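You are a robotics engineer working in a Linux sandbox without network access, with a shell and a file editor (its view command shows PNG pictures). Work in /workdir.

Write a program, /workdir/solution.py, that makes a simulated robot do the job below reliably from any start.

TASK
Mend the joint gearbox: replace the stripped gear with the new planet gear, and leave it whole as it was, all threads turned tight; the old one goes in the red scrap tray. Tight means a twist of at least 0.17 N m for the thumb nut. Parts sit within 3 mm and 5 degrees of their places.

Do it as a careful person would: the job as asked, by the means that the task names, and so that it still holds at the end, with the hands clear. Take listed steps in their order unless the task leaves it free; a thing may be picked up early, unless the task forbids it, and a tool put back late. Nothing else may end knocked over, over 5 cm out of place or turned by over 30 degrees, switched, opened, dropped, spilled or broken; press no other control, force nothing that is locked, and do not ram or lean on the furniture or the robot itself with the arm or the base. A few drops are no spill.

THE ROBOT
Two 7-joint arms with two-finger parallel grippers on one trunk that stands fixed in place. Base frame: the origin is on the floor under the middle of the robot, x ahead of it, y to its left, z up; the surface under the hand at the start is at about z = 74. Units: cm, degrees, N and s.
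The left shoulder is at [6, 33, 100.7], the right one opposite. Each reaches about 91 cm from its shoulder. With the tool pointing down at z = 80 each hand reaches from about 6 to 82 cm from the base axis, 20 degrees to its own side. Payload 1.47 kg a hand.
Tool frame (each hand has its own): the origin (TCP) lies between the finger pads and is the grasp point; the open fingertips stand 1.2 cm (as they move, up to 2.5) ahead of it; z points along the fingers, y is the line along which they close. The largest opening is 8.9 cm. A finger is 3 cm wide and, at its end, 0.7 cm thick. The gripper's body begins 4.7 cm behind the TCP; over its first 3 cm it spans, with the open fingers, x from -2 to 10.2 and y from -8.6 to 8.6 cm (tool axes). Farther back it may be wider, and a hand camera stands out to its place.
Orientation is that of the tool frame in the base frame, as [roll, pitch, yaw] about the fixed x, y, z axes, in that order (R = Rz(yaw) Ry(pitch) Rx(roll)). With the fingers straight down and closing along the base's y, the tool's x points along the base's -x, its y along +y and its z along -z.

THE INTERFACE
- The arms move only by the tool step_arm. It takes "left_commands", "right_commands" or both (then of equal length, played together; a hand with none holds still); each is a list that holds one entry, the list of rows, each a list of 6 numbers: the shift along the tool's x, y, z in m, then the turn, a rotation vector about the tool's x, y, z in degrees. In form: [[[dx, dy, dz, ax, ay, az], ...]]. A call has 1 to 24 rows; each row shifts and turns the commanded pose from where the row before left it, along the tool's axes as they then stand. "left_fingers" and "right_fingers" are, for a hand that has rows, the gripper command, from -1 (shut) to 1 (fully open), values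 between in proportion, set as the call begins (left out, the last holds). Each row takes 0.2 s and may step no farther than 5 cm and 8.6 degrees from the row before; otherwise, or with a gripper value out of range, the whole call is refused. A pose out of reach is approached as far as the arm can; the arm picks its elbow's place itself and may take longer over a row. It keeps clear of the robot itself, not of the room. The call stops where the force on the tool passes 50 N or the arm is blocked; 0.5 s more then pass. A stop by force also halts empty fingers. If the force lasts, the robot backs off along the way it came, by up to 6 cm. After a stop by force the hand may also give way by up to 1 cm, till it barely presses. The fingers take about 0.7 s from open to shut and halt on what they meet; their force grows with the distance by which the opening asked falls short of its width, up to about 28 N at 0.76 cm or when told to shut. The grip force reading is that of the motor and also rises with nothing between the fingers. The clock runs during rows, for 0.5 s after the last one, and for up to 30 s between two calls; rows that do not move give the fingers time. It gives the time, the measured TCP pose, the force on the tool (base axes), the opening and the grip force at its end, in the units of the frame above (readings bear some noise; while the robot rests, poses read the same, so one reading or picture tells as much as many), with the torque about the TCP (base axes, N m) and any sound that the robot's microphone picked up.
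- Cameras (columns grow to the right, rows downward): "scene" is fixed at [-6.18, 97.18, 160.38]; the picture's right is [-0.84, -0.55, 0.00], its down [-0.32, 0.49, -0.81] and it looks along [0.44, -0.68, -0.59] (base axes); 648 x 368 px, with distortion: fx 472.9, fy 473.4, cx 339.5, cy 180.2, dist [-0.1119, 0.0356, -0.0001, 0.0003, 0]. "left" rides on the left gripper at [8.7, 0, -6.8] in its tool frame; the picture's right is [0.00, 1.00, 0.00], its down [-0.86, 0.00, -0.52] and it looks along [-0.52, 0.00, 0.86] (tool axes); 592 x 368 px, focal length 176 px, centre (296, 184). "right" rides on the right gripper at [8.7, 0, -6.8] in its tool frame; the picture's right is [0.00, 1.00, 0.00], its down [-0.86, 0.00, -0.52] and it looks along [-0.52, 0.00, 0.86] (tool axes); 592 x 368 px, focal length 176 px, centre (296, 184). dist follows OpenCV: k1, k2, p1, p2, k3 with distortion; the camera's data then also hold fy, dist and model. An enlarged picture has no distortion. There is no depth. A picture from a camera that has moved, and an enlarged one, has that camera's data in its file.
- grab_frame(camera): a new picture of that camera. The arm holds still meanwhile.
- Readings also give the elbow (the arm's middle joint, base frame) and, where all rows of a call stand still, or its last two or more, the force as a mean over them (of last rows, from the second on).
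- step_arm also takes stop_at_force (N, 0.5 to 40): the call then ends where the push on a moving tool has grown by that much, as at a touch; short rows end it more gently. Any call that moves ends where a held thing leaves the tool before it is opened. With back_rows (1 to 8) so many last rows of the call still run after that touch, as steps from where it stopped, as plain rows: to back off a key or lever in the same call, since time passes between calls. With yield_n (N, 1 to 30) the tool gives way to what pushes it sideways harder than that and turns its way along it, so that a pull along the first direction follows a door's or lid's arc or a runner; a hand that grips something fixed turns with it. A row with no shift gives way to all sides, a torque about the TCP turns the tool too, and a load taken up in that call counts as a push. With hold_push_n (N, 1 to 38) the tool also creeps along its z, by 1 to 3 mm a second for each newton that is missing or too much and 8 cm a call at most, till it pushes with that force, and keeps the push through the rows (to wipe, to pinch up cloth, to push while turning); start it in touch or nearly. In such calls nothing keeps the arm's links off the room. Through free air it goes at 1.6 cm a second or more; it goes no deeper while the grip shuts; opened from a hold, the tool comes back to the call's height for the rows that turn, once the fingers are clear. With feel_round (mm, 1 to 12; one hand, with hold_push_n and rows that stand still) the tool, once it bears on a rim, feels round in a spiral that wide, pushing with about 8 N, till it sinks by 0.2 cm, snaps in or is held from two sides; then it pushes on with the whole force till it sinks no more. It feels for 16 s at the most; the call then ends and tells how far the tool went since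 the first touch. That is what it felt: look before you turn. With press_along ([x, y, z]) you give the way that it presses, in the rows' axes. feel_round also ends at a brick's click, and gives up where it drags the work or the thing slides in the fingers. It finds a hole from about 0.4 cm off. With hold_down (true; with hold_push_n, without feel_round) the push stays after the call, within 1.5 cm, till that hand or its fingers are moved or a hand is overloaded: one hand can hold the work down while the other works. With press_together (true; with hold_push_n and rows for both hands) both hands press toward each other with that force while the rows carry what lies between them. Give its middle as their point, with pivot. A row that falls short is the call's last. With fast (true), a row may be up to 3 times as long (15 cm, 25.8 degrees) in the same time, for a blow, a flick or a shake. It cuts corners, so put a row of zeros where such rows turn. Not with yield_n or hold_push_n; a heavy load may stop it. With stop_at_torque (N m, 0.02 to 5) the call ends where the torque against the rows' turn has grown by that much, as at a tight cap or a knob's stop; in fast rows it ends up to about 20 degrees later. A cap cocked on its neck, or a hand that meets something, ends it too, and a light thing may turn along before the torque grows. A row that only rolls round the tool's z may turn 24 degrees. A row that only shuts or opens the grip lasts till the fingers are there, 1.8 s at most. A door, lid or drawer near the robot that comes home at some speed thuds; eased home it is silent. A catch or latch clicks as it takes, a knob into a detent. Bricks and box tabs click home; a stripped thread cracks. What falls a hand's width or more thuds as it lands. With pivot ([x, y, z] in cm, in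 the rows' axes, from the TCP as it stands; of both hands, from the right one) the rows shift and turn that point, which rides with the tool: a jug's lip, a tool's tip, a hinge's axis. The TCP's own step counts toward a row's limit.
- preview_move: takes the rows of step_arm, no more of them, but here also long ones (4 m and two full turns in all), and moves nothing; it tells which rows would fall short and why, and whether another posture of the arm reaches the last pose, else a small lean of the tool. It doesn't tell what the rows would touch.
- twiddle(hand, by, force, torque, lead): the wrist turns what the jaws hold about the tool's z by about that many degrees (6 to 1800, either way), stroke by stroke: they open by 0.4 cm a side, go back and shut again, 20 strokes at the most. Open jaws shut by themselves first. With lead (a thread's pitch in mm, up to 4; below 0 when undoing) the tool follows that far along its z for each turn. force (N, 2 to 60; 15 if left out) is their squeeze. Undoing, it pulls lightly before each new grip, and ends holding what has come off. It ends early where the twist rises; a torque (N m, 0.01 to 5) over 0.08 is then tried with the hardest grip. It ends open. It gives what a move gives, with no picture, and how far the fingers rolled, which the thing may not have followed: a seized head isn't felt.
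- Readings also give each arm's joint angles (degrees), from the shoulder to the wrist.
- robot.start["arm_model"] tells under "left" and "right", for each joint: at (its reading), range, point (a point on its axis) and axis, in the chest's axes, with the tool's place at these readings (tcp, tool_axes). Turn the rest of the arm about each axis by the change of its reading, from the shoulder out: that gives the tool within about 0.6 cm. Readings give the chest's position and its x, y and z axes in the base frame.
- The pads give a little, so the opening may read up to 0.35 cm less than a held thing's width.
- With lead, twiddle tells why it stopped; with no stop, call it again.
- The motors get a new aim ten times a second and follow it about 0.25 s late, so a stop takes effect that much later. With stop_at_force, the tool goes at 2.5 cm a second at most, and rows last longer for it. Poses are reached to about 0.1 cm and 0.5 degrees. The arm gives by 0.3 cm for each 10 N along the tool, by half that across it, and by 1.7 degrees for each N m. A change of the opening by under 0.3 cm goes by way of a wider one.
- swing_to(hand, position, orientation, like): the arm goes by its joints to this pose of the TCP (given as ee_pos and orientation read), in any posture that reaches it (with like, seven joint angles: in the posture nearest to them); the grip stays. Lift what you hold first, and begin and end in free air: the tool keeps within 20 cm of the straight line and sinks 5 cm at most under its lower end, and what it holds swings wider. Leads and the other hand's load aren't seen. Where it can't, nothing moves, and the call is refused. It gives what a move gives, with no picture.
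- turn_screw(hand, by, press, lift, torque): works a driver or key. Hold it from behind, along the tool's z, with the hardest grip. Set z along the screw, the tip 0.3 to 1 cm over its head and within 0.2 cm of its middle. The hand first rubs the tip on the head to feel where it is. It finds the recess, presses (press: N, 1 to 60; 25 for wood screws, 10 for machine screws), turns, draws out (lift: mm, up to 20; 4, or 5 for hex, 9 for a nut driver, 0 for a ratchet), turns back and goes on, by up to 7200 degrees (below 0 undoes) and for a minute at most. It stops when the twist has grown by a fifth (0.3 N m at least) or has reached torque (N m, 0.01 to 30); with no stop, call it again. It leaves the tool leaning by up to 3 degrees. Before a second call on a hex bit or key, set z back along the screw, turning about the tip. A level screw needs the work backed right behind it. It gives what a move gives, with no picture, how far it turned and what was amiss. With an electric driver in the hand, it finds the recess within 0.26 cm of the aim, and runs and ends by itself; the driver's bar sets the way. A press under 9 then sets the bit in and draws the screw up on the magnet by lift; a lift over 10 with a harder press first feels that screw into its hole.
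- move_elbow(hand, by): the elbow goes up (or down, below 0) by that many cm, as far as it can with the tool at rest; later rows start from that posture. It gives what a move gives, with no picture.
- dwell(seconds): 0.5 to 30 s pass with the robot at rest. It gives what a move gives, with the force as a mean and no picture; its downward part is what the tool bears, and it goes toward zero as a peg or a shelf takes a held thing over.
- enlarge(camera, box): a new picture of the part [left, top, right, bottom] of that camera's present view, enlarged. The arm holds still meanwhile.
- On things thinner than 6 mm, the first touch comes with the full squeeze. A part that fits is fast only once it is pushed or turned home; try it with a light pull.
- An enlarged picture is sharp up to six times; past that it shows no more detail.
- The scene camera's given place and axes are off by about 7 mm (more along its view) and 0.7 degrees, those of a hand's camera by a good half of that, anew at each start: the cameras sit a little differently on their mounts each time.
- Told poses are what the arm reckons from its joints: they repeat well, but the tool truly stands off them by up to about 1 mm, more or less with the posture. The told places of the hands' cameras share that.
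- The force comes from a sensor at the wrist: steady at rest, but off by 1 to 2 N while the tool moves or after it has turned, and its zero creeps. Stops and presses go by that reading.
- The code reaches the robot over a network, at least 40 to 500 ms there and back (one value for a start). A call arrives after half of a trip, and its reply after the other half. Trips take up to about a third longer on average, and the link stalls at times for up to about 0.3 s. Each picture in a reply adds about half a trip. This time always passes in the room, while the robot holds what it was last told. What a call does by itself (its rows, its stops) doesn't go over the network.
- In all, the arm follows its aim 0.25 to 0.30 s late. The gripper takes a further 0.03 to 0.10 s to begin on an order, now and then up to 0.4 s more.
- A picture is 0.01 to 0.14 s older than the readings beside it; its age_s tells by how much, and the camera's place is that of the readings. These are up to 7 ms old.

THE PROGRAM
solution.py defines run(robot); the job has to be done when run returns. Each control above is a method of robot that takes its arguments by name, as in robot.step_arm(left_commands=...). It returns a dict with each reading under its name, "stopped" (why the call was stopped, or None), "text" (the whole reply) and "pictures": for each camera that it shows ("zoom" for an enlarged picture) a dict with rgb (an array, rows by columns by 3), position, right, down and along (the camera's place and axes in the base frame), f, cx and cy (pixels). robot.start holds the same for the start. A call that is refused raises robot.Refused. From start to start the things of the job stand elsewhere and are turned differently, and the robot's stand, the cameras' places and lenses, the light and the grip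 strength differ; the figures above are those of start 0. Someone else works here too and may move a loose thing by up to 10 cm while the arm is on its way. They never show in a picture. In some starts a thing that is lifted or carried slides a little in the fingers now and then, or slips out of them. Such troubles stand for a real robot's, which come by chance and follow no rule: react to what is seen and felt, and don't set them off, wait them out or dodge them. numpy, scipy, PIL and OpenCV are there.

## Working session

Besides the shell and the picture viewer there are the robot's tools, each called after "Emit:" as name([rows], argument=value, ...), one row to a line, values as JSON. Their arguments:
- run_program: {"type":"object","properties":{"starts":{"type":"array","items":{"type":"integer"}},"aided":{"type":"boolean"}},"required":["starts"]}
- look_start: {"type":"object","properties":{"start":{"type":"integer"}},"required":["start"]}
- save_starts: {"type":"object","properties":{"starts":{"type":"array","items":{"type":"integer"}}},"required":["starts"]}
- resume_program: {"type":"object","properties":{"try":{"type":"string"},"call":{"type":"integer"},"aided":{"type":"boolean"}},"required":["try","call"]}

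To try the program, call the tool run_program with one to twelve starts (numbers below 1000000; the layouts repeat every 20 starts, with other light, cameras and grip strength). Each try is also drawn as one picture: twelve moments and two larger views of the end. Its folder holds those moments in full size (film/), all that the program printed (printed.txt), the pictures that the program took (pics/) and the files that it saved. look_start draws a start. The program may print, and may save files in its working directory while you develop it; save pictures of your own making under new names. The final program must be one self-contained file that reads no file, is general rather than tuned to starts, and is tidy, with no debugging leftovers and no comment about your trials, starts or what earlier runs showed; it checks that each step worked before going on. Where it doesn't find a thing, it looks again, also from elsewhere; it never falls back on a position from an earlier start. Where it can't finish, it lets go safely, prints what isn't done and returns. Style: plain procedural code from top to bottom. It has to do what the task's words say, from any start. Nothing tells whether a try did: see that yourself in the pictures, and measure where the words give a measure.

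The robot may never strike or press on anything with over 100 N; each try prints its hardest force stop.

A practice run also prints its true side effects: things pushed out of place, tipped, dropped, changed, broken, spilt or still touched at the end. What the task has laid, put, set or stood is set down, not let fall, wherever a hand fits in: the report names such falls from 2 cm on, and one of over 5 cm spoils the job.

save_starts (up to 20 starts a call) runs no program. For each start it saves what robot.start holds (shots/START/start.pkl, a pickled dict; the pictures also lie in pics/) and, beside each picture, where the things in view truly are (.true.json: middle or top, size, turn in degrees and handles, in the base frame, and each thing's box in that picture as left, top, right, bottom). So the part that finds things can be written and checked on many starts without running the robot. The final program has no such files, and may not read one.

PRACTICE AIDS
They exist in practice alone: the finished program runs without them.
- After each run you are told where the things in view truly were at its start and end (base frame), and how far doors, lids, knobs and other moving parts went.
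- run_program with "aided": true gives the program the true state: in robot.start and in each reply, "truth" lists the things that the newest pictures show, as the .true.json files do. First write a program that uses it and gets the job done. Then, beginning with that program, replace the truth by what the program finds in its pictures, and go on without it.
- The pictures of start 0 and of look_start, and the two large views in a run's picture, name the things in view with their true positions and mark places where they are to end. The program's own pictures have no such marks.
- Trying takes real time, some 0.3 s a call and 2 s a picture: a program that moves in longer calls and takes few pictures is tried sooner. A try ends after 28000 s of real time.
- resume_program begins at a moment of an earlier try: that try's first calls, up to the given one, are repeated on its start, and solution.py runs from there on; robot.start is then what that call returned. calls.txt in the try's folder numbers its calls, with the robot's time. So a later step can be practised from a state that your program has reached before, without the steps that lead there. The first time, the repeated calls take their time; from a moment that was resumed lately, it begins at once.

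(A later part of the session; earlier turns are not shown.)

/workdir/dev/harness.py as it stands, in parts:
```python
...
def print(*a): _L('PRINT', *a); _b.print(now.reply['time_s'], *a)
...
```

Emit:
run_program(starts=[100,41,43,45,47,49,50,108,109,111,861047,14689], aided=true)

```text
start 100: the program ran to its end; ended at 933 s after 365 calls; force stops 0; side effects: none; picture: runs/024_start100/film.png
truly, at the start (base frame, cm): joint motor middle [38.3, 16.9, 78.2], turned -92.0 degrees; ring gear middle [38.3, 16.9, 78.9], turned -2.0 degrees; sun gear middle [38.3, 16.9, 79.6], turned -92.0 degrees; planet gear middle [42.3, 16.7, 79.6], turned -2.0 degrees; planet gear middle [43.9, 1.0, 75.3], turned 56.0 degrees; planet gear middle [36.1, 13.4, 79.6], turned -122.0 degrees; keeper plate middle [39.3, 16.8, 81.9], turned -92.0 degrees; thumb nut middle [42.3, 16.7, 82.4], turned -92.0 degrees; thumb nut middle [36.4, 20.4, 82.4], turned -92.0 degrees; thumb nut middle [36.1, 13.4, 82.4], turned -92.0 degrees; stripped gear middle [36.4, 20.4, 79.6], turned 118.0 degrees; red scrap tray top [54.1, 11.7, 74.4], turned 91.0 degrees; scrap tray middle [54.1, 11.7, 75.5], turned 91.0 degrees; gearbox leaflet middle [73.2, 6.0, 87.3], turned -94.0 degrees; orange plug middle [39.4, -26.9, 74.7], turned 0.0 degrees; red plug middle [33.2, -26.9, 74.7], turned 0.0 degrees
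truly, at the end (base frame, cm): joint motor middle [38.3, 16.8, 78.2], turned -92.0 degrees; ring gear middle [38.3, 16.8, 78.9], turned -2.0 degrees; sun gear middle [38.3, 16.8, 79.6], turned -92.0 degrees; planet gear middle [42.3, 16.7, 79.6], turned -2.0 degrees; planet gear middle [38.6, 0.3, 75.3], turned 54.0 degrees; planet gear middle [36.1, 13.4, 79.6], turned -122.0 degrees; keeper plate middle [39.3, 16.8, 81.9], turned -92.0 degrees; thumb nut middle [48.5, -9.4, 74.9], turned 146.0 degrees; thumb nut middle [36.4, 20.4, 82.4], turned -92.0 degrees; thumb nut middle [36.1, 13.4, 82.4], turned -92.0 degrees; stripped gear middle [36.4, 20.4, 79.6], turned 118.0 degrees; red scrap tray top [54.5, 11.6, 74.4], turned 89.0 degrees; red plug middle [33.2, -26.9, 74.7], turned 0.0 degrees; black plug middle [27.0, -26.9, 74.6], turned 0.0 degrees; orange plug middle [39.4, -26.9, 74.7], turned 0.0 degrees
255.4 Trying to recover: the first thumb nut had to be drawn away from the tray's wall.
313.8 Trying to recover: the first thumb nut had to be drawn away from the tray's wall.
372.4 Trying to recover: the first thumb nut had to be drawn away from the tray's wall.
550.3 recovered first thumb nut
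657.0 Trying to recover: the first thumb nut had to be drawn away from the tray's wall.
918.2 recovered first thumb nut
932.5 The gearbox is mended.

start 41: the program ran to its end; ended at 1621 s after 601 calls; force stops 0; side effects: none; picture: runs/024_start41/film.png
truly, at the start (base frame, cm): joint motor middle [36.5, -3.5, 78.2], turned -81.0 degrees; ring gear middle [36.5, -3.5, 78.9], turned 9.0 degrees; sun gear middle [36.5, -3.5, 79.6], turned -81.0 degrees; planet gear middle [40.5, -2.9, 79.6], turned 9.0 degrees; planet gear middle [50.7, -22.7, 75.3], turned -2.0 degrees; planet gear middle [35.0, -7.3, 79.6], turned -111.0 degrees; keeper plate middle [37.5, -3.3, 81.9], turned -81.0 degrees; thumb nut middle [40.5, -2.9, 82.4], turned -81.0 degrees; thumb nut middle [34.0, -0.3, 82.4], turned -81.0 degrees; thumb nut middle [35.0, -7.2, 82.4], turned -81.0 degrees; stripped gear middle [34.0, -0.4, 79.6], turned 129.0 degrees; red scrap tray top [46.5, 15.5, 74.4], turned -90.0 degrees; scrap tray middle [46.5, 15.5, 75.5], turned -90.0 degrees; red plug middle [33.2, -36.9, 74.7], turned 0.0 degrees; orange plug middle [39.4, -36.9, 74.7], turned 0.0 degrees; black plug middle [27.0, -36.9, 74.6], turned 0.0 degrees
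truly, at the end (base frame, cm): joint motor middle [36.5, -3.5, 78.2], turned -81.0 degrees; ring gear middle [36.5, -3.4, 78.9], turned 9.0 degrees; sun gear middle [36.5, -3.5, 79.6], turned -81.0 degrees; planet gear middle [40.5, -2.8, 79.6], turned 9.0 degrees; planet gear middle [50.7, -22.7, 75.3], turned -2.0 degrees; planet gear middle [35.0, -7.3, 79.6], turned -111.0 degrees; keeper plate middle [57.6, -0.8, 74.9], turned -81.0 degrees; thumb nut middle [25.8, 15.7, 74.9], turned 115.0 degrees; thumb nut middle [31.4, 12.0, 74.9], turned 161.0 degrees; thumb nut middle [35.4, -19.5, 74.9], turned 139.0 degrees; stripped gear middle [34.0, -0.4, 79.6], turned 129.0 degrees; red scrap tray top [46.5, 15.5, 74.4], turned -90.0 degrees; red plug middle [33.2, -36.9, 74.7], turned 0.0 degrees; black plug middle [27.0, -36.9, 74.6], turned 0.0 degrees; orange plug middle [39.4, -36.9, 74.7], turned 0.0 degrees
408.2 recovered first thumb nut
550.1 Trying to recover: the fingers met something on their way to the first thumb nut.
667.5 Trying to recover: the first thumb nut slipped out of the fingers.
760.5 Trying to recover: the fingers met something on their way to the first thumb nut.
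858.6 recovered first thumb nut
956.3 Trying to recover: the keeper plate bars the way to the first thumb nut.
1603.5 recovered first thumb nut
1620.3 The gearbox is mended.

start 43: the program ran to its end; ended at 1055 s after 428 calls; force stops 0; side effects: none; picture: runs/024_start43/film.png
truly, at the start (base frame, cm): joint motor middle [50.2, -4.7, 78.2], turned -62.0 degrees; ring gear middle [50.2, -4.7, 78.9], turned 28.0 degrees; sun gear middle [50.2, -4.7, 79.6], turned -62.0 degrees; planet gear middle [53.8, -2.7, 79.6], turned 28.0 degrees; planet gear middle [48.7, -26.8, 75.3], turned 119.0 degrees; planet gear middle [50.1, -8.7, 79.6], turned -92.0 degrees; keeper plate middle [51.1, -4.2, 81.9], turned -62.0 degrees; thumb nut middle [53.8, -2.7, 82.4], turned -62.0 degrees; thumb nut middle [46.8, -2.5, 82.4], turned -62.0 degrees; thumb nut middle [50.1, -8.7, 82.4], turned -62.0 degrees; stripped gear middle [46.8, -2.6, 79.6], turned 148.0 degrees; red scrap tray top [51.5, 15.5, 74.4], turned -90.0 degrees; scrap tray middle [51.5, 15.5, 75.5], turned -90.0 degrees; orange plug middle [44.4, -36.9, 74.7], turned 0.0 degrees; red plug middle [38.2, -36.9, 74.7], turned 0.0 degrees; black plug middle [32.0, -36.9, 74.6], turned 0.0 degrees
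truly, at the end (base frame, cm): joint motor middle [50.2, -4.6, 78.2], turned -62.0 degrees; ring gear middle [50.2, -4.7, 78.9], turned 28.0 degrees; sun gear middle [50.2, -4.6, 79.6], turned -62.0 degrees; planet gear middle [53.8, -2.7, 79.6], turned 27.0 degrees; planet gear middle [48.7, -26.8, 75.3], turned 119.0 degrees; planet gear middle [50.1, -8.7, 79.6], turned -92.0 degrees; keeper plate middle [51.1, -4.2, 81.9], turned -62.0 degrees; thumb nut middle [35.7, 12.9, 74.9], turned 50.0 degrees; thumb nut middle [46.8, -2.5, 82.4], turned -62.0 degrees; thumb nut middle [50.1, -8.7, 82.4], turned -62.0 degrees; stripped gear middle [46.8, -2.6, 79.6], turned 148.0 degrees; red scrap tray top [51.5, 15.5, 74.4], turned -90.0 degrees; black plug middle [32.0, -36.9, 74.6], turned 0.0 degrees; red plug middle [38.2, -36.9, 74.7], turned 0.0 degrees; orange plug middle [44.4, -36.9, 74.7], turned 0.0 degrees
296.9 recovered first thumb nut
422.0 Trying to recover: the fingers did not close on the first thumb nut.
577.0 recovered first thumb nut
772.8 recovered first thumb nut
1043.2 recovered first thumb nut
1055.3 The gearbox is mended.

start 45: the program ran to its end; ended at 1287 s after 767 calls; force stops 0; side effects: none; picture: runs/024_start45/film.png
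truly, at the start (base frame, cm): joint motor middle [50.7, -9.2, 78.2], turned -80.0 degrees; ring gear middle [50.7, -9.2, 78.9], turned 10.0 degrees; sun gear middle [50.7, -9.2, 79.6], turned -80.0 degrees; planet gear middle [54.7, -8.5, 79.6], turned 10.0 degrees; planet gear middle [40.5, -28.1, 75.3], turned 144.0 degrees; planet gear middle [49.3, -13.0, 79.6], turned -110.0 degrees; keeper plate middle [51.8, -9.0, 81.9], turned -80.0 degrees; thumb nut middle [54.7, -8.5, 82.4], turned -80.0 degrees; thumb nut middle [48.1, -6.1, 82.4], turned -80.0 degrees; thumb nut middle [49.3, -13.0, 82.4], turned -80.0 degrees; stripped gear middle [48.2, -6.1, 79.6], turned 130.0 degrees; red scrap tray top [56.5, 10.5, 74.4], turned -90.0 degrees; black plug middle [37.0, -41.9, 74.6], turned 0.0 degrees; red plug middle [43.2, -41.9, 74.7], turned 0.0 degrees; orange plug middle [49.4, -41.9, 74.7], turned 0.0 degrees; scrap tray middle [56.5, 10.5, 75.5], turned -90.0 degrees
truly, at the end (base frame, cm): joint motor middle [50.7, -9.2, 78.2], turned -80.0 degrees; ring gear middle [50.7, -9.2, 78.9], turned 10.0 degrees; sun gear middle [50.7, -9.2, 79.6], turned -80.0 degrees; planet gear middle [54.7, -8.5, 79.6], turned 10.0 degrees; planet gear middle [40.5, -28.1, 75.3], turned 144.0 degrees; planet gear middle [49.3, -13.0, 79.6], turned -110.0 degrees; keeper plate middle [51.8, -9.0, 81.9], turned -80.0 degrees; thumb nut middle [20.2, -5.5, 5.8], turned -30.0 degrees; thumb nut middle [48.1, -6.1, 82.4], turned -80.0 degrees; thumb nut middle [49.3, -13.0, 82.4], turned -80.0 degrees; stripped gear middle [48.2, -6.1, 79.6], turned 130.0 degrees; red scrap tray top [56.5, 10.5, 74.4], turned -90.0 degrees; black plug middle [37.0, -41.9, 74.6], turned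 0.0 degrees; red plug middle [43.2, -41.9, 74.7], turned 0.0 degrees; orange plug middle [49.4, -41.9, 74.7], turned 0.0 degrees
302.8 recovered first thumb nut
434.0 Trying to recover: the first thumb nut is not to be found.
528.4 Trying to recover: the first thumb nut is not to be found.
625.4 Trying to recover: the first thumb nut is not to be found.
720.2 Trying to recover: the first thumb nut is not to be found.
813.4 Trying to recover: the first thumb nut is not to be found.
904.0 Trying to recover: the first thumb nut is not to be found.
995.5 Trying to recover: the first thumb nut is not to be found.
1091.0 Trying to recover: the first thumb nut is not to be found.
1185.9 Trying to recover: the first thumb nut is not to be found.
1274.6 Trying to recover: the first thumb nut is not to be found.
1286.5 Not done: recover; drop; recover; drop; recover

start 47: the program ran to its end; ended at 528 s after 188 calls; force stops 0; side effects: none; picture: runs/024_start47/film.png
truly, at the start (base frame, cm): joint motor middle [36.7, -10.0, 78.2], turned -132.0 degrees; ring gear middle [36.7, -10.0, 78.9], turned -42.0 degrees; sun gear middle [36.7, -10.0, 79.6], turned -132.0 degrees; planet gear middle [39.7, -12.7, 79.6], turned -42.0 degrees; planet gear middle [60.1, -15.6, 75.3], turned -107.0 degrees; planet gear middle [32.8, -11.3, 79.6], turned -162.0 degrees; keeper plate middle [37.5, -10.7, 81.9], turned -132.0 degrees; thumb nut middle [39.7, -12.7, 82.4], turned -132.0 degrees; thumb nut middle [37.6, -6.1, 82.4], turned -132.0 degrees; thumb nut middle [32.9, -11.3, 82.4], turned -132.0 degrees; stripped gear middle [37.6, -6.1, 79.6], turned 78.0 degrees; red scrap tray top [46.5, 10.5, 74.4], turned -90.0 degrees; scrap tray middle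 [46.5, 10.5, 75.5], turned -90.0 degrees; orange plug middle [39.4, -41.9, 74.7], turned 0.0 degrees; red plug middle [33.2, -41.9, 74.7], turned 0.0 degrees; black plug middle [27.0, -41.9, 74.6], turned 0.0 degrees
truly, at the end (base frame, cm): joint motor middle [36.7, -10.0, 78.2], turned -132.0 degrees; ring gear middle [36.7, -10.0, 78.9], turned -42.0 degrees; sun gear middle [36.7, -10.0, 79.6], turned -132.0 degrees; planet gear middle [39.7, -12.7, 79.6], turned -42.0 degrees; planet gear middle [52.8, -34.1, 75.3], turned 40.0 degrees; planet gear middle [32.8, -11.3, 79.6], turned -162.0 degrees; keeper plate middle [37.5, -10.7, 81.9], turned -132.0 degrees; thumb nut middle [39.7, -12.7, 82.4], turned -132.0 degrees; thumb nut middle [37.6, -6.1, 82.4], turned -132.0 degrees; thumb nut middle [32.9, -11.3, 82.4], turned -132.0 degrees; stripped gear middle [37.6, -6.1, 79.6], turned 78.0 degrees; red scrap tray top [46.5, 10.5, 74.4], turned -90.0 degrees; red plug middle [33.2, -41.9, 74.7], turned 0.0 degrees; black plug middle [27.0, -41.9, 74.6], turned 0.0 degrees; orange plug middle [39.4, -41.9, 74.7], turned 0.0 degrees
69.4 Trying to drop: the fingers met something on their way to the new gear.
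86.7 Trying to drop: the fingers met something on their way to the new gear.
105.8 Trying to drop: the fingers met something on their way to the new gear.
126.8 Trying to drop: the fingers met something on their way to the new gear.
252.4 Trying to recover: the fingers did not close on the new gear.
376.3 recovered new gear
422.1 Trying to drop: the arm does not get to its pose.
513.6 recovered new gear
528.0 The gearbox is mended.

start 49: the program ran to its end; ended at 4793 s after 2047 calls; force stops 0; side effects: none; picture: runs/024_start49/film.png
truly, at the start (base frame, cm): joint motor middle [30.1, -5.6, 78.2], turned -84.0 degrees; ring gear middle [30.1, -5.6, 78.9], turned 6.0 degrees; sun gear middle [30.1, -5.6, 79.6], turned -84.0 degrees; planet gear middle [34.1, -5.2, 79.6], turned 6.0 degrees; planet gear middle [50.8, -8.2, 75.3], turned -137.0 degrees; planet gear middle [28.5, -9.4, 79.6], turned -114.0 degrees; keeper plate middle [31.1, -5.5, 81.9], turned -84.0 degrees; thumb nut middle [34.1, -5.2, 82.4], turned -84.0 degrees; thumb nut middle [27.7, -2.4, 82.4], turned -84.0 degrees; thumb nut middle [28.5, -9.4, 82.4], turned -84.0 degrees; stripped gear middle [27.7, -2.4, 79.6], turned 126.0 degrees; red scrap tray top [46.5, 5.5, 74.4], turned -90.0 degrees; scrap tray middle [46.5, 5.5, 75.5], turned -90.0 degrees; gearbox leaflet middle [72.4, -11.2, 87.3], turned -78.0 degrees; orange plug middle [39.4, -46.9, 74.7], turned 0.0 degrees; red plug middle [33.2, -46.9, 74.7], turned 0.0 degrees
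truly, at the end (base frame, cm): joint motor middle [30.1, -5.6, 78.2], turned -84.0 degrees; ring gear middle [30.0, -5.6, 78.9], turned 7.0 degrees; sun gear middle [30.1, -5.7, 79.6], turned -83.0 degrees; planet gear middle [34.1, -5.2, 79.6], turned 7.0 degrees; planet gear middle [63.1, -15.8, 75.3], turned -96.0 degrees; planet gear middle [28.5, -9.4, 79.6], turned -114.0 degrees; keeper plate middle [49.7, -9.9, 74.9], turned -7.0 degrees; thumb nut middle [23.4, 8.7, 74.9], turned 14.0 degrees; thumb nut middle [36.6, -20.5, 74.9], turned 78.0 degrees; thumb nut middle [30.6, -21.5, 74.9], turned 139.0 degrees; stripped gear middle [46.5, 5.6, 75.7], turned 126.0 degrees; red scrap tray top [46.5, 5.5, 74.4], turned -90.0 degrees; red plug middle [33.2, -46.9, 74.7], turned 0.0 degrees; black plug middle [27.0, -46.9, 74.6], turned 0.0 degrees; orange plug middle [39.4, -46.9, 74.7], turned 0.0 degrees
825.1 recovered first thumb nut
961.5 recovered first thumb nut
1141.2 Trying to recover: the fingers did not close on the keeper plate.
1201.7 Trying to recover: the fingers did not close on the keeper plate.
1267.1 Trying to recover: the fingers did not close on the keeper plate.
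1332.0 Trying to recover: the fingers met something on their way to the keeper plate.
1397.8 Trying to recover: the fingers did not close on the keeper plate.
1748.2 recovered keeper plate
1844.9 recovered keeper plate
1943.9 recovered keeper plate
2636.9 Trying to recover: the new gear does not stay upright.
3393.1 Trying to recover: the new gear does not stay upright.
4060.0 Trying to recover: the new gear does not stay upright.
4531.1 Trying to recover: the new gear is not to be found.
4571.6 Trying to recover: the new gear is not to be found.
4610.0 Trying to recover: the new gear is not to be found.
4650.4 Trying to recover: the new gear is not to be found.
4694.5 Trying to recover: the new gear is not to be found.
4736.0 Trying to recover: the new gear is not to be found.
4783.1 Trying to recover: the new gear is not to be found.
4792.8 Not done: recover; drop; recover

start 50: the program ran to its end; ended at 1893 s after 692 calls; force stops 0; side effects: gb keeper is still touched; picture: runs/024_start50/film.png
truly, at the start (base frame, cm): joint motor middle [38.2, -15.3, 78.2], turned -64.0 degrees; ring gear middle [38.2, -15.3, 78.9], turned 26.0 degrees; sun gear middle [38.2, -15.3, 79.6], turned -64.0 degrees; planet gear middle [41.8, -13.5, 79.6], turned 26.0 degrees; planet gear middle [56.0, -24.7, 75.3], turned -120.0 degrees; planet gear middle [37.9, -19.4, 79.6], turned -94.0 degrees; keeper plate middle [39.1, -14.9, 81.9], turned -64.0 degrees; thumb nut middle [41.8, -13.5, 82.4], turned -64.0 degrees; thumb nut middle [34.8, -13.1, 82.4], turned -64.0 degrees; thumb nut middle [37.9, -19.4, 82.4], turned -64.0 degrees; stripped gear middle [34.9, -13.1, 79.6], turned 146.0 degrees; red scrap tray top [51.5, 5.5, 74.4],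 turned -90.0 degrees; scrap tray middle [51.5, 5.5, 75.5], turned -90.0 degrees; orange plug middle [44.4, -46.9, 74.7], turned 0.0 degrees; red plug middle [38.2, -46.9, 74.7], turned 0.0 degrees; black plug middle [32.0, -46.9, 74.6], turned 0.0 degrees
truly, at the end (base frame, cm): joint motor middle [38.2, -15.3, 78.2], turned -64.0 degrees; ring gear middle [38.2, -15.3, 78.9], turned 26.0 degrees; sun gear middle [38.2, -15.3, 79.6], turned -64.0 degrees; planet gear middle [41.8, -13.5, 79.6], turned 26.0 degrees; planet gear middle [56.0, -24.7, 75.3], turned -120.0 degrees; planet gear middle [37.9, -19.4, 79.6], turned -94.0 degrees; keeper plate middle [29.3, 10.7, 85.4], turned -52.0 degrees; thumb nut middle [51.5, -6.1, 74.9], turned 136.0 degrees; thumb nut middle [37.1, 0.9, 74.9], turned 178.0 degrees; thumb nut middle [54.0, -12.5, 74.9], turned 118.0 degrees; stripped gear middle [34.9, -13.1, 79.6], turned 146.0 degrees; red scrap tray top [51.5, 5.5, 74.4], turned -90.0 degrees; scrap tray middle [51.5, 5.5, 75.5], turned -90.0 degrees; black plug middle [32.0, -46.9, 74.6], turned 0.0 degrees; red plug middle [38.2, -46.9, 74.7], turned 0.0 degrees; orange plug middle [44.4, -46.9, 74.7], turned 0.0 degrees
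557.9 recovered keeper plate
663.5 Trying to recover: the fingers did not close on the keeper plate.
754.5 Trying to recover: the fingers did not close on the keeper plate.
835.6 Trying to recover: the keeper plate slipped out of the fingers.
920.9 Trying to recover: the fingers met something on their way to the keeper plate.
1023.8 Trying to recover: the keeper plate slipped out of the fingers.
1103.5 Trying to recover: the fingers did not close on the keeper plate.
1778.4 Trying to recover: the keeper plate does not stay upright.
1893.1 Trying to recover: there is no room on the table for the keeper plate.
1893.1 Trying to recover: there is no room on the table for the keeper plate.
1893.1 Trying to recover: there is no room on the table for the keeper plate.
1893.1 Trying to take the hand away: there is no room on the table for the keeper plate.
1893.1 Trying to take the hand away: there is no room on the table for the keeper plate.
1893.1 Trying to take the hand away: there is no room on the table for the keeper plate.
1893.1 Trying to take the hand away: there is no room on the table for the keeper plate.
1893.1 Trying to take the hand away: there is no room on the table for the keeper plate.
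1893.1 Trying to take the hand away: there is no room on the table for the keeper plate.
1893.1 Trying to take the hand away: there is no room on the table for the keeper plate.
1893.1 Trying to take the hand away: there is no room on the table for the keeper plate.
1893.1 Trying to take the hand away: there is no room on the table for the keeper plate.
1893.1 Trying to take the hand away: there is no room on the table for the keeper plate.
1893.1 Not done: recover; drop; recover; drop; recover

start 108: the program ran to its end; ended at 917 s after 425 calls; force stops 0; side effects: none; picture: runs/024_start108/film.png
truly, at the start (base frame, cm): joint motor middle [51.6, -14.5, 78.2], turned -98.0 degrees; ring gear middle [51.6, -14.5, 78.9], turned -8.0 degrees; sun gear middle [51.6, -14.5, 79.6], turned -98.0 degrees; planet gear middle [55.6, -15.1, 79.6], turned -8.0 degrees; planet gear middle [32.8, -19.3, 75.3], turned 140.0 degrees; planet gear middle [49.1, -17.8, 79.6], turned -128.0 degrees; keeper plate middle [52.6, -14.7, 81.9], turned -98.0 degrees; thumb nut middle [55.6, -15.1, 82.4], turned -98.0 degrees; thumb nut middle [50.0, -10.8, 82.4], turned -98.0 degrees; thumb nut middle [49.1, -17.7, 82.4], turned -98.0 degrees; stripped gear middle [50.1, -10.9, 79.6], turned 112.0 degrees; red scrap tray top [31.4, -4.9, 74.4], turned -44.0 degrees; scrap tray middle [31.4, -4.9, 75.5], turned -44.0 degrees; gearbox leaflet middle [73.9, -6.3, 87.3], turned -92.0 degrees; orange plug middle [39.4, -41.9, 74.7], turned 0.0 degrees; red plug middle [33.2, -41.9, 74.7], turned 0.0 degrees
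truly, at the end (base frame, cm): joint motor middle [51.5, -14.6, 78.2], turned -98.0 degrees; ring gear middle [51.5, -14.6, 78.9], turned -8.0 degrees; sun gear middle [51.5, -14.6, 79.6], turned -98.0 degrees; planet gear middle [55.6, -15.1, 79.6], turned -8.0 degrees; planet gear middle [50.0, -10.8, 79.6], turned 136.0 degrees; planet gear middle [49.1, -17.8, 79.6], turned -128.0 degrees; keeper plate middle [52.6, -14.6, 81.9], turned -98.0 degrees; thumb nut middle [55.6, -15.1, 82.5], turned -152.0 degrees; thumb nut middle [50.0, -10.8, 82.5], turned -141.0 degrees; thumb nut middle [49.1, -17.8, 82.5], turned -123.0 degrees; stripped gear middle [31.4, -4.8, 75.7], turned 142.0 degrees; red scrap tray top [31.4, -4.9, 74.4], turned -44.0 degrees; red plug middle [33.2, -41.9, 74.7], turned 0.0 degrees; black plug middle [27.0, -41.9, 74.6], turned 0.0 degrees; orange plug middle [39.4, -41.9, 74.7], turned 0.0 degrees
916.8 The gearbox is mended.

start 109: the program ran to its end; ended at 1010 s after 426 calls; force stops 0; side effects: none; picture: runs/024_start109/film.png
truly, at the start (base frame, cm): joint motor middle [30.1, -5.6, 78.2], turned -84.0 degrees; ring gear middle [30.1, -5.6, 78.9], turned 6.0 degrees; sun gear middle [30.1, -5.6, 79.6], turned -84.0 degrees; planet gear middle [34.1, -5.2, 79.6], turned 6.0 degrees; planet gear middle [50.8, -8.2, 75.3], turned -137.0 degrees; planet gear middle [28.5, -9.4, 79.6], turned -114.0 degrees; keeper plate middle [31.1, -5.5, 81.9], turned -84.0 degrees; thumb nut middle [34.1, -5.2, 82.4], turned -84.0 degrees; thumb nut middle [27.7, -2.4, 82.4], turned -84.0 degrees; thumb nut middle [28.5, -9.4, 82.4], turned -84.0 degrees; stripped gear middle [27.7, -2.4, 79.6], turned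 126.0 degrees; red scrap tray top [46.5, 5.5, 74.4], turned -90.0 degrees; scrap tray middle [46.5, 5.5, 75.5], turned -90.0 degrees; gearbox leaflet middle [72.4, -11.2, 87.3], turned -78.0 degrees; orange plug middle [39.4, -46.9, 74.7], turned 0.0 degrees; red plug middle [33.2, -46.9, 74.7], turned 0.0 degrees
truly, at the end (base frame, cm): joint motor middle [30.1, -5.7, 78.2], turned -84.0 degrees; ring gear middle [30.1, -5.7, 78.9], turned 6.0 degrees; sun gear middle [30.1, -5.7, 79.6], turned -84.0 degrees; planet gear middle [34.1, -5.3, 79.6], turned 6.0 degrees; planet gear middle [27.7, -2.4, 79.6], turned -42.0 degrees; planet gear middle [28.4, -9.4, 79.6], turned -114.0 degrees; keeper plate middle [31.1, -5.6, 81.9], turned -84.0 degrees; thumb nut middle [34.1, -5.3, 82.5], turned 123.0 degrees; thumb nut middle [27.7, -2.5, 82.5], turned -44.0 degrees; thumb nut middle [28.4, -9.4, 82.5], turned -47.0 degrees; stripped gear middle [46.4, 5.7, 75.7], turned 127.0 degrees; red scrap tray top [46.5, 5.5, 74.4], turned -90.0 degrees; red plug middle [33.2, -46.9, 74.7], turned 0.0 degrees; black plug middle [27.0, -46.9, 74.6], turned 0.0 degrees; orange plug middle [39.4, -46.9, 74.7], turned 0.0 degrees
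1010.3 The gearbox is mended.

start 111: the program ran to its end; ended at 1032 s after 453 calls; force stops 0; side effects: none; picture: runs/024_start111/film.png
truly, at the start (base frame, cm): joint motor middle [45.0, 5.6, 78.2], turned -90.0 degrees; ring gear middle [45.0, 5.6, 78.9], turned 0.0 degrees; sun gear middle [45.0, 5.6, 79.6], turned -90.0 degrees; planet gear middle [49.0, 5.6, 79.6], turned 0.0 degrees; planet gear middle [60.3, 0.7, 75.3], turned -162.0 degrees; planet gear middle [43.0, 2.0, 79.6], turned -120.0 degrees; keeper plate middle [46.0, 5.6, 81.9], turned -90.0 degrees; thumb nut middle [49.0, 5.6, 82.4], turned -90.0 degrees; thumb nut middle [42.9, 9.1, 82.4], turned -90.0 degrees; thumb nut middle [43.0, 2.0, 82.4], turned -90.0 degrees; stripped gear middle [42.9, 9.0, 79.6], turned 120.0 degrees; red scrap tray top [51.5, 25.5, 74.4], turned -90.0 degrees; orange plug middle [44.4, -26.9, 74.7], turned 0.0 degrees; red plug middle [38.2, -26.9, 74.7], turned 0.0 degrees; black plug middle [32.0, -26.9, 74.6], turned 0.0 degrees; scrap tray middle [51.5, 25.5, 75.5], turned -90.0 degrees
truly, at the end (base frame, cm): joint motor middle [44.9, 5.5, 78.2], turned -90.0 degrees; ring gear middle [44.9, 5.5, 78.9], turned 0.0 degrees; sun gear middle [44.9, 5.5, 79.6], turned -90.0 degrees; planet gear middle [49.0, 5.6, 79.6], turned 0.0 degrees; planet gear middle [42.9, 9.0, 79.6], turned -119.0 degrees; planet gear middle [42.9, 2.0, 79.6], turned -120.0 degrees; keeper plate middle [46.0, 5.6, 81.9], turned -90.0 degrees; thumb nut middle [49.0, 5.6, 82.5], turned -57.0 degrees; thumb nut middle [42.9, 9.0, 82.5], turned -149.0 degrees; thumb nut middle [42.9, 2.0, 82.5], turned -63.0 degrees; stripped gear middle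 [51.4, 25.6, 75.7], turned 154.0 degrees; red scrap tray top [51.5, 25.5, 74.4], turned -90.0 degrees; black plug middle [32.0, -26.9, 74.6], turned 0.0 degrees; red plug middle [38.2, -26.9, 74.7], turned 0.0 degrees; orange plug middle [44.4, -26.9, 74.7], turned 0.0 degrees
1031.5 The gearbox is mended.

start 861047: the program ran to its end; ended at 1041 s after 434 calls; force stops 0; side effects: none; picture: runs/024_start861047/film.png
truly, at the start (base frame, cm): joint motor middle [36.7, -10.0, 78.2], turned -132.0 degrees; ring gear middle [36.7, -10.0, 78.9], turned -42.0 degrees; sun gear middle [36.7, -10.0, 79.6], turned -132.0 degrees; planet gear middle [39.7, -12.7, 79.6], turned -42.0 degrees; planet gear middle [60.1, -15.6, 75.3], turned -107.0 degrees; planet gear middle [32.8, -11.3, 79.6], turned -162.0 degrees; keeper plate middle [37.5, -10.7, 81.9], turned -132.0 degrees; thumb nut middle [39.7, -12.7, 82.4], turned -132.0 degrees; thumb nut middle [37.6, -6.1, 82.4], turned -132.0 degrees; thumb nut middle [32.9, -11.3, 82.4], turned -132.0 degrees; stripped gear middle [37.6, -6.1, 79.6], turned 78.0 degrees; red scrap tray top [46.5, 10.5, 74.4], turned -90.0 degrees; scrap tray middle [46.5, 10.5, 75.5], turned -90.0 degrees; orange plug middle [39.4, -41.9, 74.7], turned 0.0 degrees; red plug middle [33.2, -41.9, 74.7], turned 0.0 degrees; black plug middle [27.0, -41.9, 74.6], turned 0.0 degrees
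truly, at the end (base frame, cm): joint motor middle [36.7, -10.0, 78.2], turned -132.0 degrees; ring gear middle [36.7, -10.0, 78.9], turned -42.0 degrees; sun gear middle [36.7, -10.0, 79.6], turned -132.0 degrees; planet gear middle [39.7, -12.7, 79.6], turned -42.0 degrees; planet gear middle [37.6, -6.1, 79.6], turned -90.0 degrees; planet gear middle [32.9, -11.3, 79.6], turned -162.0 degrees; keeper plate middle [37.5, -10.7, 81.9], turned -132.0 degrees; thumb nut middle [39.7, -12.7, 82.4], turned -165.0 degrees; thumb nut middle [37.6, -6.1, 82.4], turned 82.0 degrees; thumb nut middle [32.9, -11.3, 82.4], turned 33.0 degrees; stripped gear middle [46.3, 10.4, 75.7], turned 78.0 degrees; red scrap tray top [46.5, 10.5, 74.4], turned -90.0 degrees; red plug middle [33.2, -41.9, 74.7], turned 0.0 degrees; black plug middle [27.0, -41.9, 74.6], turned 0.0 degrees; orange plug middle [39.4, -41.9, 74.7], turned 0.0 degrees
1040.5 The gearbox is mended.

start 14689: the program ran to its end; ended at 924 s after 435 calls; force stops 0; side effects: none; picture: runs/024_start14689/film.png
truly, at the start (base frame, cm): joint motor middle [30.1, -5.6, 78.2], turned -84.0 degrees; ring gear middle [30.1, -5.6, 78.9], turned 6.0 degrees; sun gear middle [30.1, -5.6, 79.6], turned -84.0 degrees; planet gear middle [34.1, -5.2, 79.6], turned 6.0 degrees; planet gear middle [50.8, -8.2, 75.3], turned -137.0 degrees; planet gear middle [28.5, -9.4, 79.6], turned -114.0 degrees; keeper plate middle [31.1, -5.5, 81.9], turned -84.0 degrees; thumb nut middle [34.1, -5.2, 82.4], turned -84.0 degrees; thumb nut middle [27.7, -2.4, 82.4], turned -84.0 degrees; thumb nut middle [28.5, -9.4, 82.4], turned -84.0 degrees; stripped gear middle [27.7, -2.4, 79.6], turned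 126.0 degrees; red scrap tray top [46.5, 5.5, 74.4], turned -90.0 degrees; scrap tray middle [46.5, 5.5, 75.5], turned -90.0 degrees; orange plug middle [39.4, -46.9, 74.7], turned 0.0 degrees; red plug middle [33.2, -46.9, 74.7], turned 0.0 degrees; black plug middle [27.0, -46.9, 74.6], turned 0.0 degrees
truly, at the end (base frame, cm): joint motor middle [30.1, -5.7, 78.2], turned -83.0 degrees; ring gear middle [30.1, -5.7, 78.9], turned 7.0 degrees; sun gear middle [30.1, -5.7, 79.6], turned -83.0 degrees; planet gear middle [34.1, -5.2, 79.6], turned 7.0 degrees; planet gear middle [27.6, -2.5, 79.6], turned -136.0 degrees; planet gear middle [28.5, -9.4, 79.6], turned -113.0 degrees; keeper plate middle [31.1, -5.6, 81.9], turned -83.0 degrees; thumb nut middle [34.1, -5.2, 82.4], turned 16.0 degrees; thumb nut middle [27.6, -2.5, 82.4], turned 66.0 degrees; thumb nut middle [28.5, -9.4, 82.4], turned -157.0 degrees; stripped gear middle [46.5, 5.4, 75.7], turned 123.0 degrees; red scrap tray top [46.5, 5.5, 74.4], turned -90.0 degrees; red plug middle [33.2, -46.9, 74.7], turned 0.0 degrees; black plug middle [27.0, -46.9, 74.6], turned 0.0 degrees; orange plug middle [39.4, -46.9, 74.7], turned 0.0 degrees
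924.1 The gearbox is mended.
```

```bash
cd /workdir/dev && python3 - <<'E'
import re
on=False;k=0
for l in open('/workdir/runs/024_start49/log.txt'):
    if 'DROP new gear' in l: on=True
    if not on: continue
    if 'PIC' in l: last=[x for x in re.findall(r"\('plane[^)]*\)",l) if '79.6]' not in x]
    if '< lies_near' in l: print(l.strip()[4:90],last);k+=1
    if l.startswith('  M'): pm=' '.join(l.split()[1:2]+l.split()[3:4]+l.split()[5:11])+' w'+l.split(' w ')[1].split()[0]
    if l.startswith('<< pick') or '< lower' in l: print('     ',l.split()[1],l.split()[2][:5],pm)
    if 'PRINT' in l: print(l.strip())
    if k>13: break
E
grep -n "lies_near\|PRINT\|DROP" ../runs/024_start50/log.txt | grep -v ">>> lies" | cut -c1-100 | sed -n 1,34p
```

```text
lies_near True [39.92 -3.86 75.61]R(y-1.6 t43.5)[0.68 0.11 0.73] ["('plane', [40.2, -3.8, 75.3], 40.0, 180)"]
      pick None 876 r [40.8, -3.62, 77.75] [180.0, -0.1, 24.4] w4.96
      lower 1.77 879 r [44.5, -21.46, 78.51] [-180.0, -34.9, 4.4] w4.96
lies_near True [ 48.92 -21.52  76.6 ]R(y96.0 t180.0)[ 0. -0. -1.] ["('plane', [48.9, -21.5, 75.3], 32.0, 180)"]
      pick None 901 r [49.36, -22.51, 77.01] [-179.7, 35.2, -60.1] w4.96
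      lower 0.16 906 r [48.5, -22.07, 77.82] [-180.0, -40.0, -20.1] w4.96
lies_near True [ 52.87 -23.57  76.6 ]R(y144.0 t180.0)[ 0. -0. -1.] ["('plane', [52.9, -23.6, 75.3], 75.0, 180)"]
      pick None 927 r [52.11, -24.35, 77.27] [179.7, -55.1, 45.6] w4.92
      lower 0.11 932 r [48.55, -22.35, 77.84] [179.5, 20.2, 4.9] w4.92
lies_near True [ 45.2  -23.12  76.6 ]R(y96.0 t180.0)[ 0. -0. -1.] ["('plane', [45.2, -23.1, 75.3], 71.0, 180)"]
      pick None 954 r [45.74, -24.09, 77.04] [-179.9, 34.9, -59.9] w4.96
      lower 0.19 959 r [48.58, -22.05, 77.88] [-180.0, -39.8, -20.2] w4.96
lies_near True [ 53.17 -23.2   76.6 ]R(y144.0 t180.0)[ 0. -0. -1.] ["('plane', [53.1, -23.2, 75.3], 112.0, 180)"]
      pick None 981 r [53.12, -24.46, 77.12] [179.7, 35.1, -90.0] w4.96
      lower 0.12 986 r [51.13, -22.32, 77.98] [179.8, -40.1, -9.9] w4.96
lies_near True [ 55.69 -22.9   76.6 ]R(y-144.0 t180.0)[ 0. -0. -1.] ["('plane', [55.6, -23.0, 75.3], -167.0, 180)"]
      pick None 1008 r [55.75, -24.08, 77.2] [180.0, 35.1, -90.1] w4.92
      lower 0.11 1013 r [53.16, -20.71, 77.91] [-179.9, -40.0, -29.9] w4.92
lies_near True [ 56.36 -21.86  76.6 ]R(y-72.0 t180.0)[ 0. -0. -1.] ["('plane', [56.3, -21.9, 75.3], -68.0, 180)"]
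      pick None 1035 r [55.69, -23.07, 77.11] [-179.8, 34.9, -119.7] w4.96
      lower 0.11 1040 r [54.73, -21.01, 78.08] [179.6, -40.0, -19.7] w4.96
lies_near True [ 58.81 -22.31  76.6 ]R(y24.0 t180.0)[ 0. -0. -1.] ["('plane', [58.8, -22.4, 75.3], 22.0, 180)"]
      pick None 1061 r [57.81, -22.57, 77.17] [-179.8, -55.1, 14.8] w4.92
      lower 0.11 1066 r [49.0, -22.11, 77.76] [-180.0, 20.1, 14.8] w4.92
lies_near True [ 44.35 -22.99  76.6 ]R(y24.0 t180.0)[ 0. -0. -1.] ["('plane', [44.4, -23.0, 75.3], 29.0, 180)"]
      pick None 1088 r [45.32, -23.34, 76.86] [-179.8, 35.2, -15.0] w4.92
      lower 0.17 1093 r [48.33, -22.31, 77.73] [-179.8, -40.3, -15.2] w4.92
lies_near True [ 52.77 -23.86  76.6 ]R(y24.0 t180.0)[ 0. -0. -1.] ["('plane', [52.7, -23.9, 75.3], 27.0, 180)"]
      pick None 1114 r [51.65, -24.26, 77.28] [179.9, -54.9, 15.2] w4.96
      lower 0.08 1119 r [47.57, -22.15, 77.9] [-179.9, 20.1, -4.6] w4.96
PRINT Trying to recover: the new gear does not stay upright.
lies_near True [ 43.01 -21.81  76.6 ]R(y0.0 t180.0)[ 0. -0. -1.] ["('plane', [43.1, -21.8, 75.3], 8.0, 180)"]
      pick None 1145 r [43.04, -21.81, 77.84] [179.9, 20.3, -44.8] w4.96
      lower 0.15 1150 r [54.47, -31.34, 76.99] [-179.9, -54.9, 35.4] w4.96
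lies_near True [ 58.59 -27.68  76.6 ]R(y72.0 t180.0)[ 0. -0. -1.] ["('plane', [58.6, -27.7, 75.3], 70.0, 180)"]
      pick None 1172 r [57.58, -28.74, 77.07] [179.9, 34.8, -135.0] w4.96
      lower 0.13 1177 r [55.97, -25.17, 78.17] [-179.8, -40.1, -35.1] w4.96
lies_near True [ 59.66 -27.39  76.6 ]R(y168.0 t180.0)[ 0. -0. -1.] ["('plane', [59.6, -27.5, 75.3], 176.0, 180)"]
      pick None 1198 r [58.79, -28.15, 77.28] [179.7, -55.0, 45.5] w4.96
      lower 0.07 1203 r [59.48, -29.06, 77.86] [-179.8, 20.2, -94.7] w4.96
lies_near True [ 60.13 -24.08  76.6 ]R(y24.0 t180.0)[ 0. -0. -1.] ["('plane', [60.1, -24.1, 75.3], 34.0, 180)"]
377:DROP keeper plate flip
422:PRINT recovered keeper plate
454:DROP keeper plate box
485:<<< lies_near True [ 39.84 -27.32  75.17]R(y69.1 t3.0)[ 0.05 -0.01  1.  ]
499:PRINT Trying to recover: the fingers did not close on the keeper plate.
538:<<< lies_near True [ 34.9  -30.56  75.21]R(y68.2 t2.3)[ 0.04 -0.    1.  ]
553:PRINT Trying to recover: the fingers did not close on the keeper plate.
592:<<< lies_near True [ 35.59 -31.64  75.95]R(y-52.9 t176.1)[-0.06  0.03 -1.  ]
603:PRINT Trying to recover: the keeper plate slipped out of the fingers.
642:<<< lies_near True [ 36.81 -31.08  75.11]R(y-154.6 t1.4)[ 0.02 -0.01  1.  ]
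656:PRINT Trying to recover: the fingers met something on their way to the keeper plate.
695:<<< lies_near True [ 36.82 -31.09  75.12]R(y-154.7 t1.3)[ 0.01 -0.02  1.  ]
714:PRINT Trying to recover: the keeper plate slipped out of the fingers.
752:<<< lies_near True [ 46.27 -34.84  75.94]R(y-138.7 t176.9)[-0.03  0.05 -1.  ]
761:PRINT Trying to recover: the fingers did not close on the keeper plate.
800:<<< lies_near True [ 49.28 -35.86  75.94]R(y-101.5 t177.2)[-0.04  0.02 -1.  ]
848:<<< lies_near True [30.27  9.85 75.94]R(y-141.0 t176.5)[-0.05 -0.03 -1.  ]
896:<<< lies_near True [28.11  6.53 75.95]R(y-164.6 t175.8)[-0.07 -0.02 -1.  ]
944:<<< lies_near True [27.63  6.45 75.95]R(y-162.8 t176.3)[-0.06 -0.02 -1.  ]
992:<<< lies_near True [28.24  6.5  75.95]R(y-161.7 t176.3)[-0.06 -0.02 -1.  ]
1040:<<< lies_near True [28.04  6.66 75.95]R(y-163.9 t176.0)[-0.07 -0.01 -1.  ]
1088:<<< lies_near True [28.02  6.65 75.95]R(y-167.3 t176.4)[-0.06 -0.02 -1.  ]
1136:<<< lies_near True [27.87  6.75 75.95]R(y-163.7 t176.0)[-0.07 -0.02 -1.  ]
1184:<<< lies_near True [27.96  7.81 75.94]R(y178.9 t176.7)[-0.06 -0.02 -1.  ]
1232:<<< lies_near True [27.45  7.56 75.93]R(y-179.4 t177.6)[-0.04  0.   -1.  ]
1252:PRINT Trying to recover: the keeper plate does not stay upright.
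1332:<<< lies_near True [30.34 11.3  75.93]R(y99.6 t177.7)[-0.04 -0.01 -1.  ]
1344:PRINT Trying to recover: there is no room on the table for the keeper plate.
1347:PRINT Trying to recover: there is no room on the table for the keeper plate.
1350:PRINT Trying to recover: there is no room on the table for the keeper plate.
1353:PRINT Trying to take the hand away: there is no room on the table for the keeper plate.
1356:PRINT Trying to take the hand away: there is no room on the table for the keeper plate.
1359:PRINT Trying to take the hand away: there is no room on the table for the keeper plate.
1362:PRINT Trying to take the hand away: there is no room on the table for the keeper plate.
```

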